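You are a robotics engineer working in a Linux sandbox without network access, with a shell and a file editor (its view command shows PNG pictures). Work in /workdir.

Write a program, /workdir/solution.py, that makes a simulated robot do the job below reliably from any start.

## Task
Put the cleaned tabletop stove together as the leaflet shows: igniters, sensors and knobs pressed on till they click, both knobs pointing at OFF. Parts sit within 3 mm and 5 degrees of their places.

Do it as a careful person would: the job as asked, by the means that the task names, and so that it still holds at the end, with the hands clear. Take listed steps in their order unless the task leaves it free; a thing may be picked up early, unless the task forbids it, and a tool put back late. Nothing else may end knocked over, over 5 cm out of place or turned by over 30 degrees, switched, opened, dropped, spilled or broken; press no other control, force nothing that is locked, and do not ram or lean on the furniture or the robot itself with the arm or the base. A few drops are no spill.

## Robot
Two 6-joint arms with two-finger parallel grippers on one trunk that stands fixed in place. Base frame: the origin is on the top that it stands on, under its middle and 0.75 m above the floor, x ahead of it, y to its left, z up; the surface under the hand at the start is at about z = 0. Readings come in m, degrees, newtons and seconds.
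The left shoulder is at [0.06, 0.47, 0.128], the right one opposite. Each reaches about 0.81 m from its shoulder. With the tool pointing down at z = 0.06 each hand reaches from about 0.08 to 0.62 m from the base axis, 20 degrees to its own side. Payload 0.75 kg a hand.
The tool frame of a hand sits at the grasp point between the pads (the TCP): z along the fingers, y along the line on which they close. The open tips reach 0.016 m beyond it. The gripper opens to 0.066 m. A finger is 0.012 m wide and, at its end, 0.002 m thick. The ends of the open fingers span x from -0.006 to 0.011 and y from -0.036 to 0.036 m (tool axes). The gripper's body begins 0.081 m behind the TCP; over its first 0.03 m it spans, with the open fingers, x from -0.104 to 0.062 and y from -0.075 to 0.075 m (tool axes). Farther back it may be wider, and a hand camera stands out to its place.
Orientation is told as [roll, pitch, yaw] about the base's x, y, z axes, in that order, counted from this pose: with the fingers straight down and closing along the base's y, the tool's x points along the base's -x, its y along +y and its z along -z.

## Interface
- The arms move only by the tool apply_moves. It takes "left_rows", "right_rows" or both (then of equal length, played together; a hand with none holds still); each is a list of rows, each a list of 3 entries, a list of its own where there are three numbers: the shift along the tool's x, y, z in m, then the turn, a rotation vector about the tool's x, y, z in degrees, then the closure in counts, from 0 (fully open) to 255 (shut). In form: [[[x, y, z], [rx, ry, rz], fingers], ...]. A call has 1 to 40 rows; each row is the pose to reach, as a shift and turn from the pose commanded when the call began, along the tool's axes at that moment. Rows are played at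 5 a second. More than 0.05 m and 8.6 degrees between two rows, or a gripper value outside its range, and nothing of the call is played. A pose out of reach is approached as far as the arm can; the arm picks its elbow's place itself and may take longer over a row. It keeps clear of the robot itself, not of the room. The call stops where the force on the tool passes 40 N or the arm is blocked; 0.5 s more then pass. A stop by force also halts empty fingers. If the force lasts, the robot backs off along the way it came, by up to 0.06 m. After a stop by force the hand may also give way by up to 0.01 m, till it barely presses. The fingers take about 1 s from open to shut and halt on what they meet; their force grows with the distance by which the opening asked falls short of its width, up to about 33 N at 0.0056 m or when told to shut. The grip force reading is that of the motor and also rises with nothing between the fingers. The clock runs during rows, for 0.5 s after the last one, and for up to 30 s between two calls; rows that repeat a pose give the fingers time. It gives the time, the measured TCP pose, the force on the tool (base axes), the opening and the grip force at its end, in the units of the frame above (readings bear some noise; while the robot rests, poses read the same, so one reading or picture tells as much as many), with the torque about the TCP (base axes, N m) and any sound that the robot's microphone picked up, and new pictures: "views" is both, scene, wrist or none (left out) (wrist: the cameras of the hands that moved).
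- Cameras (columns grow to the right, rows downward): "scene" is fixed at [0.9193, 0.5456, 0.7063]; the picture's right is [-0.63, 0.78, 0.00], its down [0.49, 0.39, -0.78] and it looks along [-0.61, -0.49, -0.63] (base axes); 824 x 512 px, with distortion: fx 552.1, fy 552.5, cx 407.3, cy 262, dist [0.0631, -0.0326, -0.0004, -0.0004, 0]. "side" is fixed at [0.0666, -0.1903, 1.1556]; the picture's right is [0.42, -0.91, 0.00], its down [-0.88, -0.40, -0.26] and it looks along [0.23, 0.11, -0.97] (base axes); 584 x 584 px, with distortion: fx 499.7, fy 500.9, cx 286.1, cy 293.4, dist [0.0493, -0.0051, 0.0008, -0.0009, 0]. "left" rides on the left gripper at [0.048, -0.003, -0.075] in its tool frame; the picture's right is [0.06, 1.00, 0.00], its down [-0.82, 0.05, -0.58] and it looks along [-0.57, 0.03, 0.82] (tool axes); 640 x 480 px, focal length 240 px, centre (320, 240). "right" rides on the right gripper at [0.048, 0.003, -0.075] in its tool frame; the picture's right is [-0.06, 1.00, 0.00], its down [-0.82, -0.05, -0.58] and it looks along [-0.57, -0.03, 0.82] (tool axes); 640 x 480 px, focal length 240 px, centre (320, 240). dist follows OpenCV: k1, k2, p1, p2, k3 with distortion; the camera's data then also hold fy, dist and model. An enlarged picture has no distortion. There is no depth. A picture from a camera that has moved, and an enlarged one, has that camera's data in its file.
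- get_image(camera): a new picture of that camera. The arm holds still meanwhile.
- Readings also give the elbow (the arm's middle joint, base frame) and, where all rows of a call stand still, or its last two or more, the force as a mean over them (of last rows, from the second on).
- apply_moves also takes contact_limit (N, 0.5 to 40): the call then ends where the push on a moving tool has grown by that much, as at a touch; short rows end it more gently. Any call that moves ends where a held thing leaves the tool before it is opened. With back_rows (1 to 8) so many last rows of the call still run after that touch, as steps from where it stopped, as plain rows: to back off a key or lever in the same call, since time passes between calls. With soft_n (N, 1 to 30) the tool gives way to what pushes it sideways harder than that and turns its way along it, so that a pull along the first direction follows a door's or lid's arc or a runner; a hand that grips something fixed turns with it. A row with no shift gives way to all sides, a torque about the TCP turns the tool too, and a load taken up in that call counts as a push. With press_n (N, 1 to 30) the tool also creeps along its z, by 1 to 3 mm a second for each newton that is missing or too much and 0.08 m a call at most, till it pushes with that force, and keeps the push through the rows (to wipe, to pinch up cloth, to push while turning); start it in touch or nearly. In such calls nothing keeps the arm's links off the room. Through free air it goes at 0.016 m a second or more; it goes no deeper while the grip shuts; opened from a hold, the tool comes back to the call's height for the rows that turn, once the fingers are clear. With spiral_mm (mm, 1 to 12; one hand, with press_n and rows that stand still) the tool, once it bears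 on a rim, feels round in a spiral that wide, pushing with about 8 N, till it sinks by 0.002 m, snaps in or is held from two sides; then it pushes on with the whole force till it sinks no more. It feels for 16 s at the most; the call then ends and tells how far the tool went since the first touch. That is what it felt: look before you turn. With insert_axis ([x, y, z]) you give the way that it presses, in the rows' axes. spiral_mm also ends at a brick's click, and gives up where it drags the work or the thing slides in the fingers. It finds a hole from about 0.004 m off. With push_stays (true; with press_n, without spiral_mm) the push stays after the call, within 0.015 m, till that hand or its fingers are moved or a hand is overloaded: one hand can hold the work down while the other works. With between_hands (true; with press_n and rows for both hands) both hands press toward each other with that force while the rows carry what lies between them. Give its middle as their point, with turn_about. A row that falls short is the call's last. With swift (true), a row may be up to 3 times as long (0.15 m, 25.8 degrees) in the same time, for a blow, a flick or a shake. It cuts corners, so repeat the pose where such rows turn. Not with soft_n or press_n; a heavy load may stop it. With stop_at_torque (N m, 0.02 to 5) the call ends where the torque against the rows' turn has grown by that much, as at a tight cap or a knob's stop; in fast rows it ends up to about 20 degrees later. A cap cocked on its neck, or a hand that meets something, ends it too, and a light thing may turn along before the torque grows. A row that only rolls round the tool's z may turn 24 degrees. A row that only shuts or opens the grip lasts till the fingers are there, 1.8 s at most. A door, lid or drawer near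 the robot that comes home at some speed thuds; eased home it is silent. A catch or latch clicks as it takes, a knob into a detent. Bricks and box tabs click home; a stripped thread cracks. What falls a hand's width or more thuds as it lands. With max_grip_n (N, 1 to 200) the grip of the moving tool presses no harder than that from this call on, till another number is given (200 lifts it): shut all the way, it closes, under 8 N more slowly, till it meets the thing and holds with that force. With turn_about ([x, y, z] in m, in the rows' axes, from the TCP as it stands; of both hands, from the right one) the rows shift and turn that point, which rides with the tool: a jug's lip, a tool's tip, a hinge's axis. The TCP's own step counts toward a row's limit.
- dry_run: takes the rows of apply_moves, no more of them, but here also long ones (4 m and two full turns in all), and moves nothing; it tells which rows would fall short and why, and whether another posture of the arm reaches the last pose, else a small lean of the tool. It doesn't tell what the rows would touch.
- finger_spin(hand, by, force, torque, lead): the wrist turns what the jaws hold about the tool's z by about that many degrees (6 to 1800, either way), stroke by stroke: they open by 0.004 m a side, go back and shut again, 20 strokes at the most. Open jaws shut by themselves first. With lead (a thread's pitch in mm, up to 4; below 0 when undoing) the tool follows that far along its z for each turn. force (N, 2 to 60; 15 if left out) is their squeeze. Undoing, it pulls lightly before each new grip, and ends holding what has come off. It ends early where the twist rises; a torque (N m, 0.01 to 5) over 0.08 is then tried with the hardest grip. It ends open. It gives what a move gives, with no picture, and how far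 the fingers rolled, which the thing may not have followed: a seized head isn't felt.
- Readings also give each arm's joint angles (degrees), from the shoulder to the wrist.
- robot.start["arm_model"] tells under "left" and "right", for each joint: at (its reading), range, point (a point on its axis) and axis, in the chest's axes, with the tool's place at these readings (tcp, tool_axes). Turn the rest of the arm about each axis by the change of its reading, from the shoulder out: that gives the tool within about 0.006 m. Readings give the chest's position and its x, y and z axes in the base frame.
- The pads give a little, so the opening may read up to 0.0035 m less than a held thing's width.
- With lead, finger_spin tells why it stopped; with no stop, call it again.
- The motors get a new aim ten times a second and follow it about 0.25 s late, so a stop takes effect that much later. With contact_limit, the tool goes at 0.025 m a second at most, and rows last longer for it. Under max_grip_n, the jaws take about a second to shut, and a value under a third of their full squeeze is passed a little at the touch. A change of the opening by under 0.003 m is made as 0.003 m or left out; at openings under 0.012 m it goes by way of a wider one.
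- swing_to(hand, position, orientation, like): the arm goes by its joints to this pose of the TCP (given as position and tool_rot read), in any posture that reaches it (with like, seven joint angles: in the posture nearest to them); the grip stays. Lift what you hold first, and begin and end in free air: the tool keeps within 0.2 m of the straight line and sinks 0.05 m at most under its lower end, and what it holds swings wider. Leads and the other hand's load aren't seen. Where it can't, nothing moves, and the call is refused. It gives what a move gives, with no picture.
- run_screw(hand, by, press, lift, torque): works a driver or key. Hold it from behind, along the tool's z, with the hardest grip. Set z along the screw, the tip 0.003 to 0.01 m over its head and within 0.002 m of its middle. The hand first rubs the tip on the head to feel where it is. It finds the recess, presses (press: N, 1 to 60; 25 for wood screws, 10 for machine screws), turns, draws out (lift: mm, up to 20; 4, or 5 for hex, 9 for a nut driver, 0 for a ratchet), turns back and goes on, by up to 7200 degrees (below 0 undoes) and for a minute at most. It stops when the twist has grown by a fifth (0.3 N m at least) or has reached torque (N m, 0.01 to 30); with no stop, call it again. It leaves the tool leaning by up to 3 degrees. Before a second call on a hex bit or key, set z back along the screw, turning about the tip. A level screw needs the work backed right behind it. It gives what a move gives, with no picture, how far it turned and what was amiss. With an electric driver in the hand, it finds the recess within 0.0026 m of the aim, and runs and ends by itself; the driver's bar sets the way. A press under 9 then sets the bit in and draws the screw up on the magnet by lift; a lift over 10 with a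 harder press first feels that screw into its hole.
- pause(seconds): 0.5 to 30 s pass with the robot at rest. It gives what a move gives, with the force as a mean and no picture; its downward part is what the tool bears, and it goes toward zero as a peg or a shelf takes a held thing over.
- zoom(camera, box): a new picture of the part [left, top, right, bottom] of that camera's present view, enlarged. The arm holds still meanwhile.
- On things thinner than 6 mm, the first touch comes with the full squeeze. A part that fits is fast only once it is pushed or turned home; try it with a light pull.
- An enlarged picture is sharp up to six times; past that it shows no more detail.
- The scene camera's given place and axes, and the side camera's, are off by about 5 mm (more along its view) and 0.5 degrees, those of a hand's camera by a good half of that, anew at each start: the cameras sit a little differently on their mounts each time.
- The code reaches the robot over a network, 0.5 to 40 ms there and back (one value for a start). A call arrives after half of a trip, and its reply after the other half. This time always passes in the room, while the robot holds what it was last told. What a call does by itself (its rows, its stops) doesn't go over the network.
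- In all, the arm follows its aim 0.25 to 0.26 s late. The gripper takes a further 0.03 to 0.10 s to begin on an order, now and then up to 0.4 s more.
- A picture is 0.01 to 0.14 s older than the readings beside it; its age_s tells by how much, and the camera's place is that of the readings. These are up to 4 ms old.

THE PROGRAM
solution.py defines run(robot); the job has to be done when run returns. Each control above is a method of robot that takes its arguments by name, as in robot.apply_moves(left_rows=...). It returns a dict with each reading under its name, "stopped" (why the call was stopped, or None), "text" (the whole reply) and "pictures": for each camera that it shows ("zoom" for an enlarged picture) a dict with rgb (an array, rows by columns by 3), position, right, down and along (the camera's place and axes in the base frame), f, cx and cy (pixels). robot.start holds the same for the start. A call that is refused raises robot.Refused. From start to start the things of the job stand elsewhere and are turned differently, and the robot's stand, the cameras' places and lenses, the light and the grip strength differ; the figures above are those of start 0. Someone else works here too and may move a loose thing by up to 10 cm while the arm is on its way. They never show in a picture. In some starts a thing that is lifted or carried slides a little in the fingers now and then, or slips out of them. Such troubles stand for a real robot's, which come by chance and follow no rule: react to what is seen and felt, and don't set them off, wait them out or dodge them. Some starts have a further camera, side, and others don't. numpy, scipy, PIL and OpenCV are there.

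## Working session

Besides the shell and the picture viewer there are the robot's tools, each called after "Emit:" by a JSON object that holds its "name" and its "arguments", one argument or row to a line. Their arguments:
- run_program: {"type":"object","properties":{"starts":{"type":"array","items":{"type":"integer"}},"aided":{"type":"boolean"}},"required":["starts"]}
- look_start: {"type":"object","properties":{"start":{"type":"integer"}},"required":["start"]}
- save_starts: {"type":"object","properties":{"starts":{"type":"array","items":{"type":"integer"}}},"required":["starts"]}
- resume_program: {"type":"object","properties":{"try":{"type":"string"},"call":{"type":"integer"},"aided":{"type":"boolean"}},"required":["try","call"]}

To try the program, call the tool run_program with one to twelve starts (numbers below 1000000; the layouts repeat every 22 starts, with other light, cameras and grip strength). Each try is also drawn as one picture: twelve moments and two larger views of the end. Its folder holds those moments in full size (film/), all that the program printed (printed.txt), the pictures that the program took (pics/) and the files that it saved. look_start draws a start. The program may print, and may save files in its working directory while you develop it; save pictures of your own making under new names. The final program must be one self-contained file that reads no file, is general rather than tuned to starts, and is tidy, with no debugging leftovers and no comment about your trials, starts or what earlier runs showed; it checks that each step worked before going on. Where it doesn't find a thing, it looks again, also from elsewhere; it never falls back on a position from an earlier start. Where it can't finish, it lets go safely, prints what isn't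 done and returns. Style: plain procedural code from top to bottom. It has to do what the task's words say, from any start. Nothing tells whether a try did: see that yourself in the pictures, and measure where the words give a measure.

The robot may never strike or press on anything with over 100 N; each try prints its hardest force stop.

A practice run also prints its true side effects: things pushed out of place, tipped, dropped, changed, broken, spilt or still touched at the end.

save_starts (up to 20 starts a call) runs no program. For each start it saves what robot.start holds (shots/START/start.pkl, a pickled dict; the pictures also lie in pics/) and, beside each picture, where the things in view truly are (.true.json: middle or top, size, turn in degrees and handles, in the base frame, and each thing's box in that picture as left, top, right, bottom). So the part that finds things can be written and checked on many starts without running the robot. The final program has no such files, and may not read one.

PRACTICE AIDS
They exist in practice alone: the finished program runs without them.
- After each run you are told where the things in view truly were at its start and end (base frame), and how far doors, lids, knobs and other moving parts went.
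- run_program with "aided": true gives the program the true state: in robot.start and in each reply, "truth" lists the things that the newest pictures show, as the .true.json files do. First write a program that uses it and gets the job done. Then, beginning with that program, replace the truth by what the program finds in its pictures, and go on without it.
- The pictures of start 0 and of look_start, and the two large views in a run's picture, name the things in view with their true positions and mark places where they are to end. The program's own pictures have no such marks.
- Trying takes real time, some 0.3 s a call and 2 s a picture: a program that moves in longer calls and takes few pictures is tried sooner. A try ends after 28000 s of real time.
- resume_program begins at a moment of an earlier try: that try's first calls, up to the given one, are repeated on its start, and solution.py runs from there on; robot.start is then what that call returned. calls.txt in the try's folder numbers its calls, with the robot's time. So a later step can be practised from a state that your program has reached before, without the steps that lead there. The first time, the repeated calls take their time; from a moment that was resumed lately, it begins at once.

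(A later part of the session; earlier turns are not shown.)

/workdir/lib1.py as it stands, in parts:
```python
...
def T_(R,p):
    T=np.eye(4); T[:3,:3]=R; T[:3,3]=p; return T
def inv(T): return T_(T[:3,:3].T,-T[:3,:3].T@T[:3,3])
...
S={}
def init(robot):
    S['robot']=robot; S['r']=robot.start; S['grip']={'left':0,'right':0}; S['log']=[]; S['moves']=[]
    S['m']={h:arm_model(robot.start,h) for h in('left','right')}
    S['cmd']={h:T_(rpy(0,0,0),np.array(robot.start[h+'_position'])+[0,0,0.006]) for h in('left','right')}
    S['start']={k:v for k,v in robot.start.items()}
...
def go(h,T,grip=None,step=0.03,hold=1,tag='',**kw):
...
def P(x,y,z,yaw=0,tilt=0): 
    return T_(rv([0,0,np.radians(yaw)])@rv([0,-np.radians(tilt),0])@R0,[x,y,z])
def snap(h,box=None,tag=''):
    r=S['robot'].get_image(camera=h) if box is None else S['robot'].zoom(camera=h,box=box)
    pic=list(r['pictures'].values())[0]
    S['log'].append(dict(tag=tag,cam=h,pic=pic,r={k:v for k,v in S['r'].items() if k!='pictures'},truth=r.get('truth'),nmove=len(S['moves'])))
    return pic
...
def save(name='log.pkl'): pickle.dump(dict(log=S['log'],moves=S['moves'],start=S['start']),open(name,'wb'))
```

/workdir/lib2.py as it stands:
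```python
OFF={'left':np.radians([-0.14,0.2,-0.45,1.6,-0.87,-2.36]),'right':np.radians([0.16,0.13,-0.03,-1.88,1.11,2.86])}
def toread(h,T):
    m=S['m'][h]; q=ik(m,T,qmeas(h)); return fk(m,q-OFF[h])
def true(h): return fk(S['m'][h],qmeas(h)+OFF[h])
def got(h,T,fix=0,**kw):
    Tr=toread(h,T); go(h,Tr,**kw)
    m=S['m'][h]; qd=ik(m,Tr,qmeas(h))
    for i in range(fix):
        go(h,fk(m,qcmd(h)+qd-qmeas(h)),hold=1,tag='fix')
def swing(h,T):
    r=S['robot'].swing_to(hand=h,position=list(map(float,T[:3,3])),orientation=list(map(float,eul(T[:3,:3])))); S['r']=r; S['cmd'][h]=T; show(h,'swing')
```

View /workdir/start0/pics/000_scene.png

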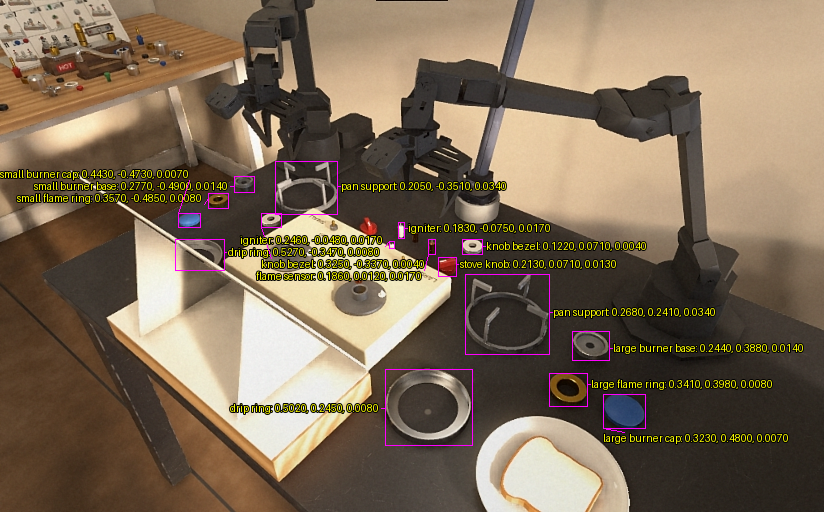

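```bash
cd /workdir; ls runs runs/002_start0/pics runs/003_start0/pics | head -120; ls tmp; cat mont.py; cat shots/0/pics/000_side.true.json | head -60
```

```text
runs:
002_start0
003_start0
004_start0
005_start0
006_start0

runs/002_start0/pics:
000_left.json
000_left.png
000_right.json
000_right.png
000_scene.json
000_scene.png
000_side.json
000_side.png
001_zoom.json
001_zoom.png
002_zoom.json
002_zoom.png
003_zoom.json
003_zoom.png
004_zoom.json
004_zoom.png
005_zoom.json
005_zoom.png
006_zoom.json
006_zoom.png
007_zoom.json
007_zoom.png
008_zoom.json
008_zoom.png

runs/003_start0/pics:
000_left.json
000_left.png
000_right.json
000_right.png
000_scene.json
000_scene.png
000_side.json
000_side.png
003_left.json
003_left.png
004_zoom.json
004_zoom.png
005_zoom.json
005_zoom.png
006_zoom.json
006_zoom.png
008_left.json
008_left.png
009_zoom.json
009_zoom.png
010_zoom.json
010_zoom.png
015_left.json
015_left.png
016_zoom.json
016_zoom.png
017_zoom.json
017_zoom.png
022_left.json
022_left.png
025_left.json
025_left.png
026_zoom.json
026_zoom.png
029_left.json
029_left.png
030_zoom.json
030_zoom.png
035_left.json
035_left.png
036_zoom.json
036_zoom.png
Cs.pkl
Cs2.pkl
a.png
b.png
import sys, cv2, numpy as np
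def montage(files, out, cols=2, w=None, labels=True):
    ims=[cv2.imread(f) if isinstance(f,str) else f for f in files]
    if w: ims=[cv2.resize(i,(w,int(i.shape[0]*w/i.shape[1])),interpolation=cv2.INTER_AREA if w<i.shape[1] else cv2.INTER_CUBIC) for i in ims]
    H=max(i.shape[0] for i in ims); W=max(i.shape[1] for i in ims)
    rows=(len(ims)+cols-1)//cols
    M=np.zeros((rows*H,cols*W,3),np.uint8)
    for k,i in enumerate(ims):
        r,c=divmod(k,cols); M[r*H:r*H+i.shape[0],c*W:c*W+i.shape[1]]=i
        if labels and isinstance(files[k],str): cv2.putText(M,'/'.join(files[k].replace('/pics','').split('/')[-2:])[-28:],(c*W+3,r*H+14),0,0.45,(0,255,0),1)
    cv2.imwrite(out,M)
if __name__=='__main__':
    montage(sys.argv[4:],sys.argv[1],int(sys.argv[2]),int(sys.argv[3]) or None)
{"time_s": 0.0, "things": [{"name": "drip ring", "centre": [0.502, 0.245, 0.008], "size": [0.132, 0.132, 0.015], "yaw": -85.0, "tilt": 0, "foot_top_z": [0.0, 0.015], "box": [191, 163, 227, 210]}, {"name": "large burner base", "centre": [0.244, 0.388, 0.014], "size": [0.056, 0.056, 0.028], "yaw": -118.0, "tilt": 0, "foot_top_z": [0.0, 0.028], "box": [82, 240, 108, 264]}, {"name": "large flame ring", "centre": [0.341, 0.398, 0.008], "size": [0.056, 0.056, 0.016], "yaw": -87.0, "tilt": 0, "foot_top_z": [0.0, 0.016], "box": [103, 218, 126, 230]}, {"name": "large burner cap", "centre": [0.323, 0.48, 0.007], "size": [0.057, 0.057, 0.014], "yaw": -78.0, "tilt": 0, "foot_top_z": [0.0, 0.014]}, {"name": "pan support", "centre": [0.268, 0.241, 0.034], "size": [0.146, 0.146, 0.067], "yaw": -89.0, "tilt": 0, "foot_top_z": [0.0, 0.067], "box": [121, 235, 188, 300]}, {"name": "knob bezel", "centre": [0.122, 0.071, 0.004], "size": [0.042, 0.042, 0.008], "yaw": -58.0, "tilt": 0, "foot_top_z": [0.0, 0.008], "box":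 [182, 346, 201, 364]}, {"name": "drip ring", "centre": [0.527, -0.347, 0.008], "size": [0.132, 0.132, 0.015], "yaw": -93.0, "tilt": 0, "foot_top_z": [0.0, 0.015], "box": [399, 248, 453, 302]}, {"name": "small burner base", "centre": [0.277, -0.49, 0.014], "size": [0.044, 0.044, 0.028], "yaw": -106.0, "tilt": 0, "foot_top_z": [0.0, 0.028], "box": [440, 386, 458, 405]}, {"name": "small flame ring", "centre": [0.357, -0.485, 0.008], "size": [0.044, 0.044, 0.016], "yaw": -74.0, "tilt": 0, "foot_top_z": [0.0, 0.016], "box": [445, 353, 467, 374]}, {"name": "small burner cap", "centre": [0.443, -0.473, 0.007], "size": [0.045, 0.045, 0.014], "yaw": -85.0, "tilt": 0, "foot_top_z": [0.0, 0.014], "box": [452, 318, 473, 338]}, {"name": "pan support", "centre": [0.205, -0.351, 0.034], "size": [0.146, 0.146, 0.067], "yaw": -95.0, "tilt": 0, "foot_top_z": [0.0, 0.067], "box": [342, 367, 410, 434]}, {"name": "knob bezel", "centre": [0.325, -0.337, 0.004], "size": [0.042, 0.042, 0.008], "yaw": -101.0, "tilt": 0, "foot_top_z": [0.0, 0.008], "box": [380, 340, 396, 359]}, {"name": "igniter", "centre": [0.183, -0.075, 0.017], "size": [0.012, 0.012, 0.034], "yaw": -176.0, "tilt": 0, "foot_top_z": [0.0, 0.034], "box": [257, 354, 263, 360]}, {"name": "flame sensor", "centre": [0.186, 0.012, 0.017], "size": [0.012, 0.012, 0.034], "yaw": -143.0, "tilt": 0, "foot_top_z": [0.0, 0.034], "box": [224, 337, 230, 343]}, {"name": "stove knob", "centre": [0.213, 0.071, 0.013], "size": [0.036, 0.036, 0.025], "yaw": -121.0, "tilt": 0, "foot_top_z": [0.0, 0.025], "box": [202, 311, 218, 328]}, {"name": "igniter", "centre": [0.246, -0.048, 0.017], "size": [0.012, 0.012, 0.034], "yaw": -175.0, "tilt": 0, "foot_top_z": [0.0, 0.034], "box": [258, 324, 264, 331]}]}
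```

View /workdir/start0/pics/000_side.png

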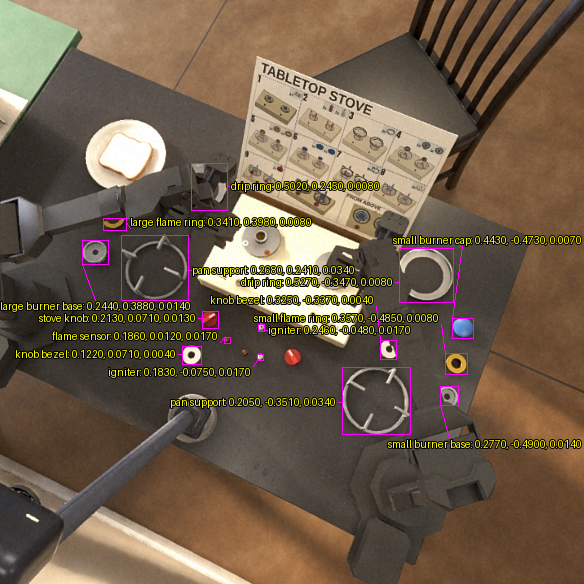

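```bash
cd /workdir; python3 mont.py tmp/a.png 3 640 runs/003_start0/pics/0{04,05,06,09,10,16}_zoom.png; python3 mont.py tmp/b.png 3 640 runs/003_start0/pics/0{17,26,30,36}_zoom.png runs/003_start0/pics/0{15,25}_left.png
```

```text
(no output)
```

View /workdir/tmp/a.png

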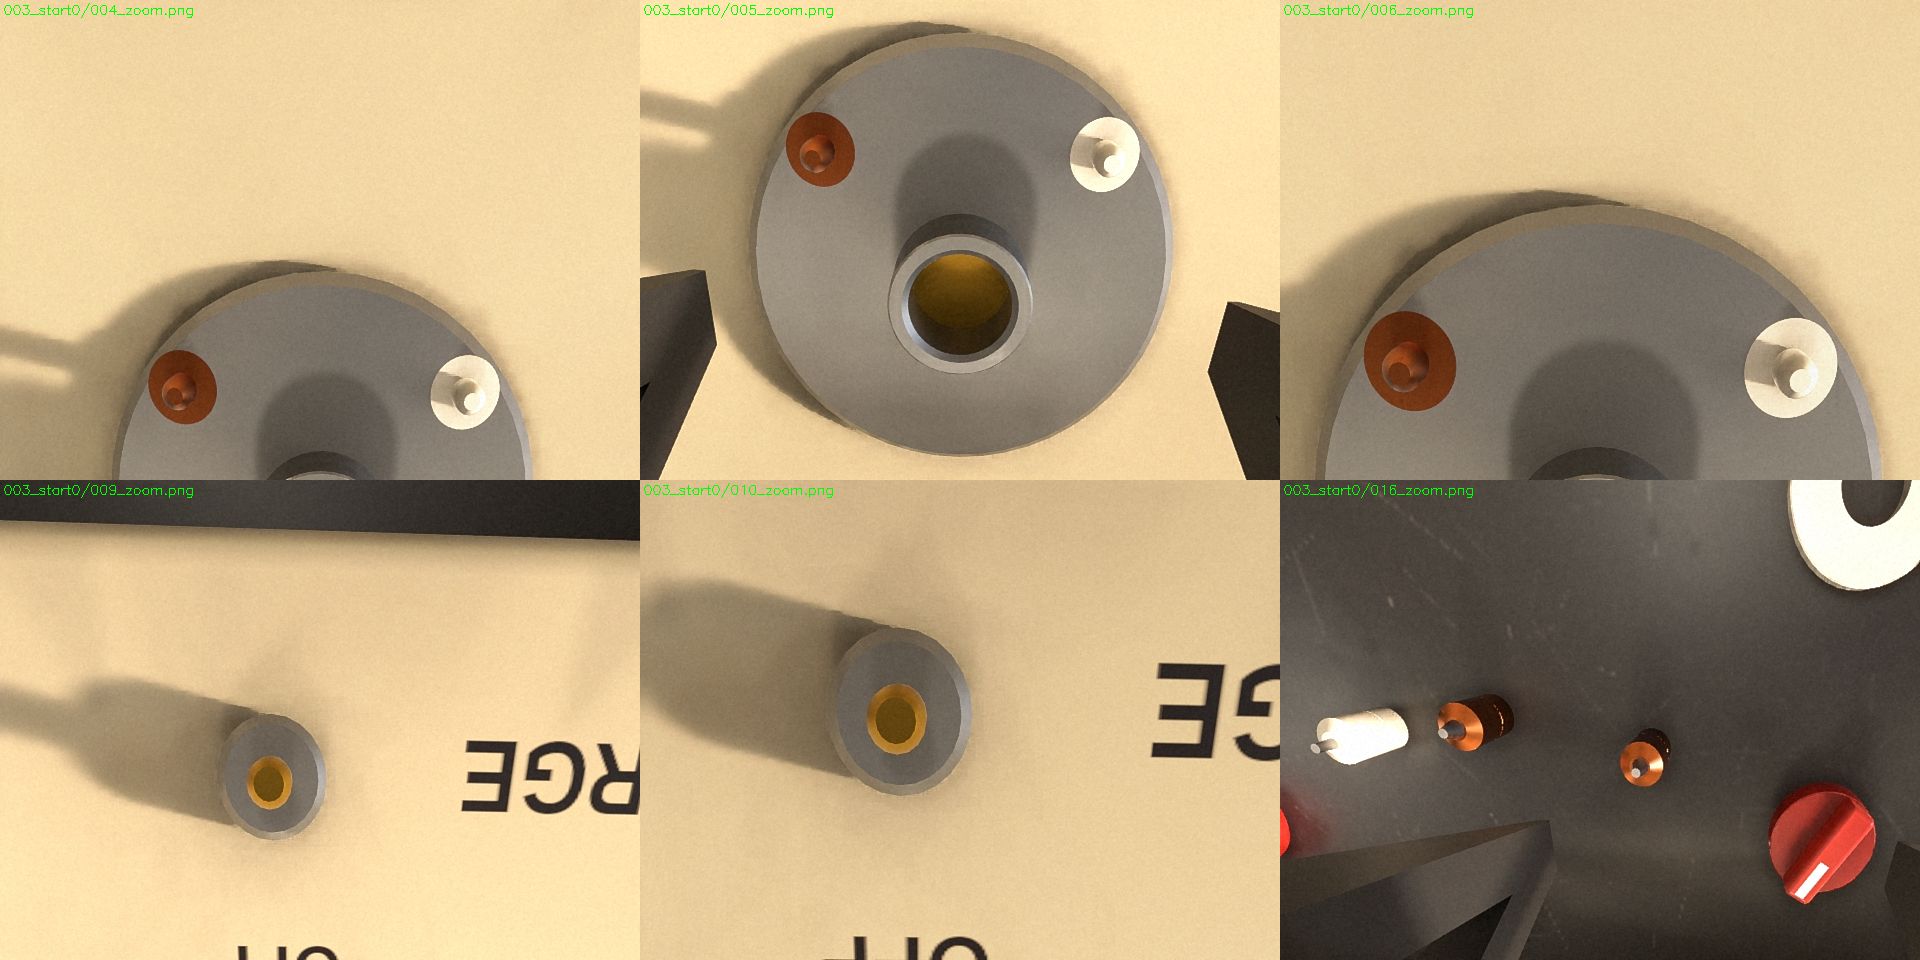

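View /workdir/tmp/b.png

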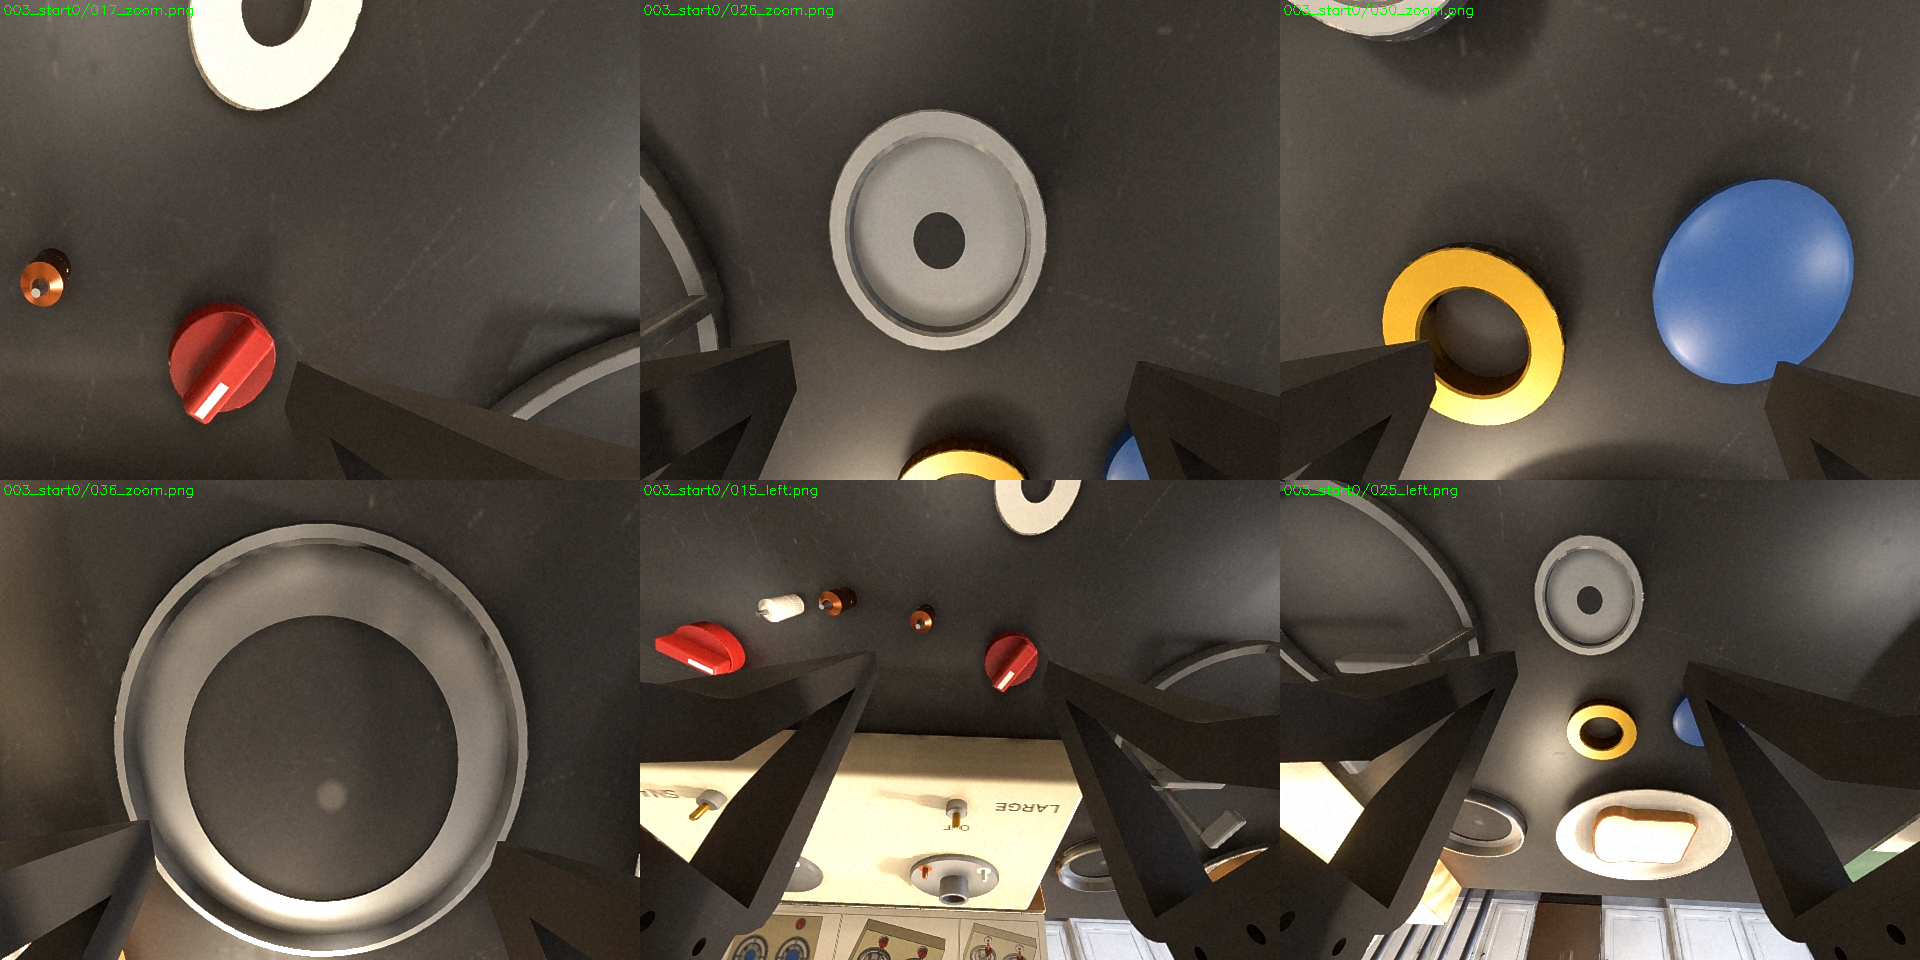

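```bash
cd /workdir; cat > exp.py <<'EOF'
TIP=T_(np.eye(3),[.004,0,.0165])
def tipto(h,x,y,z,yaw=0,tilt=0,**kw): got(h,P(x,y,z,yaw,tilt)@inv(TIP),**kw)
def cnt(g): return int(np.clip(255*(1-g/.0659),0,255))
def run(robot):
    init(robot)
    swing('right',P(.3,-.35,.25)); swing('left',P(.3,.3,.22))
    got('right',P(.25,-.12,.25,90,55))
    h='left'
    items=[('base',.244,.388,.015,-10,.0659),('ring',.341,.398,.007,-60,.0659),('cap',.323,.48,.004,0,.0659),('bezel',.122,.071,.002,-80,.06),
      ('sensor',.186,.012,.008,-90,.026),('igniter',.246,-.048,.008,-90,.026),('knob',.213,.071,.014,-31,.03),('drip',.502,.245-.064,.005,0,.025),('pan',.268+.056,.241,.050,0,.03)]
    for nm,x,y,z,yaw,op in items:
        tipto(h,x,y,.16,yaw,grip=cnt(op),tag=nm)
        tipto(h,x,y,z+.04,yaw,fix=1); snap(h,[200,60,440,240],nm+'_hover')
        tipto(h,x,y,z+.002,yaw,step=.01,fix=1); snap(h,[200,60,440,240],nm+'_down')
        C=S['cmd'][h].copy()
        go(h,C,grip=255,hold=5,tag='shut'); snap(h,[200,60,440,240],nm+'_shut')
        tipto(h,x,y,.16,yaw,step=.02); snap(h,[200,60,440,240],nm+'_up')
        big=nm in('drip','pan')
        for yw,tl in ((0,0),(-90,0),(-90,45),(-90,80)):
            if big and tl>45: continue
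            tipto(h,.25,.10 if big else .02,.25,yw,tl,hold=3); snap('right',[160,120,480,360] if big else [260,195,380,285],nm+f'_show{yw}_{tl}')
        tipto(h,.25,.1,.25,-45); 
        tipto(h,x,y,.16,yaw); snap(h,[200,60,440,240],nm+'_back')
        tipto(h,x,y,z+.02,yaw,fix=1); tipto(h,x,y,z+.002,yaw,step=.005,fix=1)
        go(h,S['cmd'][h],grip=cnt(op),hold=4)
        tipto(h,x,y,.16,yaw,step=.02)
    save()
EOF
cat lib1.py lib2.py exp.py > solution.py
```

```text
(no output)
```

Emit:
{"name": "run_program", "arguments": {
  "starts": [0],
  "aided": true
}}

```text
start 0: the program crashed; ended at 183 s after 120 calls; force stops 1, the hardest at 51 N; side effects: none; picture: runs/007_start0/film.png
truly, at the start (base frame, m): drip ring middle [0.502, 0.245, 0.008], turned -85.0 degrees; large burner base middle [0.244, 0.388, 0.014], turned -118.0 degrees; large flame ring middle [0.341, 0.398, 0.008], turned -87.0 degrees; large burner cap middle [0.323, 0.48, 0.007], turned -78.0 degrees; pan support middle [0.268, 0.241, 0.034], turned -89.0 degrees; knob bezel middle [0.122, 0.071, 0.004], turned -58.0 degrees; drip ring middle [0.527, -0.347, 0.008], turned -93.0 degrees; small burner base middle [0.277, -0.49, 0.014], turned -106.0 degrees; small flame ring middle [0.357, -0.485, 0.008], turned -74.0 degrees; small burner cap middle [0.443, -0.473, 0.007], turned -85.0 degrees; pan support middle [0.205, -0.351, 0.034], turned -95.0 degrees; knob bezel middle [0.325, -0.337, 0.004], turned -101.0 degrees; igniter middle [0.183, -0.075, 0.017], turned -176.0 degrees; flame sensor middle [0.186, 0.012, 0.017], turned -143.0 degrees; stove knob middle [0.213, 0.071, 0.013], turned -121.0 degrees; igniter middle [0.246, -0.048, 0.017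], turned -175.0 degrees
truly, at the end (base frame, m): drip ring middle [0.502, 0.245, 0.008], turned -85.0 degrees; large burner base middle [0.244, 0.389, 0.014], turned -117.0 degrees; large flame ring middle [0.337, 0.396, 0.008], turned -88.0 degrees; large burner cap middle [0.323, 0.483, 0.007], turned -78.0 degrees; pan support middle [0.268, 0.241, 0.034], turned -89.0 degrees; knob bezel middle [0.122, 0.071, 0.004], turned -58.0 degrees; drip ring middle [0.527, -0.347, 0.008], turned -93.0 degrees; small burner base middle [0.277, -0.49, 0.014], turned -106.0 degrees; small flame ring middle [0.357, -0.485, 0.008], turned -74.0 degrees; small burner cap middle [0.443, -0.473, 0.007], turned -85.0 degrees; pan support middle [0.205, -0.351, 0.034], turned -95.0 degrees; knob bezel middle [0.325, -0.337, 0.004], turned -101.0 degrees; igniter middle [0.183, -0.075, 0.017], turned -176.0 degrees; flame sensor middle [0.186, 0.012, 0.017], turned -143.0 degrees; stove knob middle [0.213, 0.071, 0.013], turned -121.0 degrees; igniter middle [0.246, -0.048, 0.017], turned -175.0 degrees
0.02, 0.0] gap 0.0 25.7 None
fix left t 172.0 p [0.1459, 0.2545, 0.0163] q [ 69.18  -4.23 140.32  -1.34  47.77  21.71] q-qc [-30.95 -60.53  76.18   0.9  -10.36  38.39] F [1.4, 1.0, 2.2] T [0.01, 0.02, 0.0] gap 0.0 0.0 stopped in row 4 (left hand): the force on the tool passed its limit at 51 N (the readings are from after the stop); the commanded pose is now the measured one
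 left t 174.1 p [0.1449, 0.2552, 0.0165] q [ 69.19  -4.48 140.55  -1.08  47.71  21.64] q-qc [-30.95 -60.78  76.42   1.16 -10.41  38.32] F [-0.9, 0.8, 0.9] T [0.13, 0.02, -0.02] gap 0.0608 0.1 None
 left t 178.4 p [0.0806, 0.4353, 0.3077] q [ 56.99 -52.18 112.78   0.67 125.34  48.85] q-qc [-24.34 -61.87  25.11   2.27  41.55  45.35] F [-0.6, 0.2, -2.2] T [-0.09, -0.04, -0.04] gap 0.0608 0.0 None
sensor left t 179.8 p [0.154, 0.4739, 0.307] q [  4.95 -43.86 110.28  -3.88 118.42 -15.1 ] q-qc [-69.96 -68.24  44.43  -2.27  27.49  -2.19] F [-1.8, -0.4, -1.4] T [-0.02, 0.12, -0.02] gap 0.0259 0.0 None
 left t 181.3 p [0.1493, 0.4772, 0.1964] q [  3.95 -50.92 134.85  -3.86 100.27 -15.46] q-qc [-70.96 -79.28  53.71  -2.25  28.6   -2.55] F [0.2, -0.2, 1.4] T [0.02, 0.14, 0.0] gap 0.0259 0.1 None
fix left t 182.6 p [0.1037, 0.4279, 0.1357] q [ 45.1  -57.89 148.52  -0.28  94.26  18.17] q-qc [-100.78 -165.57  121.15 -180.92  137.34  208.53] F [1.2, -0.3, 1.7] T [0.08, 0.04, 0.01] gap 0.0259 0.0 None
Traceback (most recent call last):
  File "solution.py", line 95, in run
    tipto(h,x,y,z+.002,yaw,step=.01,fix=1); snap(h,[200,60,440,240],nm+'_down')
    ~~~~~^^^^^^^^^^^^^^^^^^^^^^^^^^^^^^^^^
  File "solution.py", line 83, in tipto
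    def tipto(h,x,y,z,yaw=0,tilt=0,**kw): got(h,P(x,y,z,yaw,tilt)@inv(TIP),**kw)
                                          ~~~^^^^^^^^^^^^^^^^^^^^^^^^^^^^^^^^^^^
  File "solution.py", line 76, in got
    Tr=toread(h,T); go(h,Tr,**kw)
                    ~~^^^^^^^^^^^
  File "solution.py", line 55, in go
    S['r']=S['robot'].apply_moves(**{h+'_rows':rows},**kw)
           ~~~~~~~~~~~~~~~~~~~~~~^^^^^^^^^^^^^^^^^^^^^^^^^
Refused: the rows must be a list of 1 to 40 entries
```

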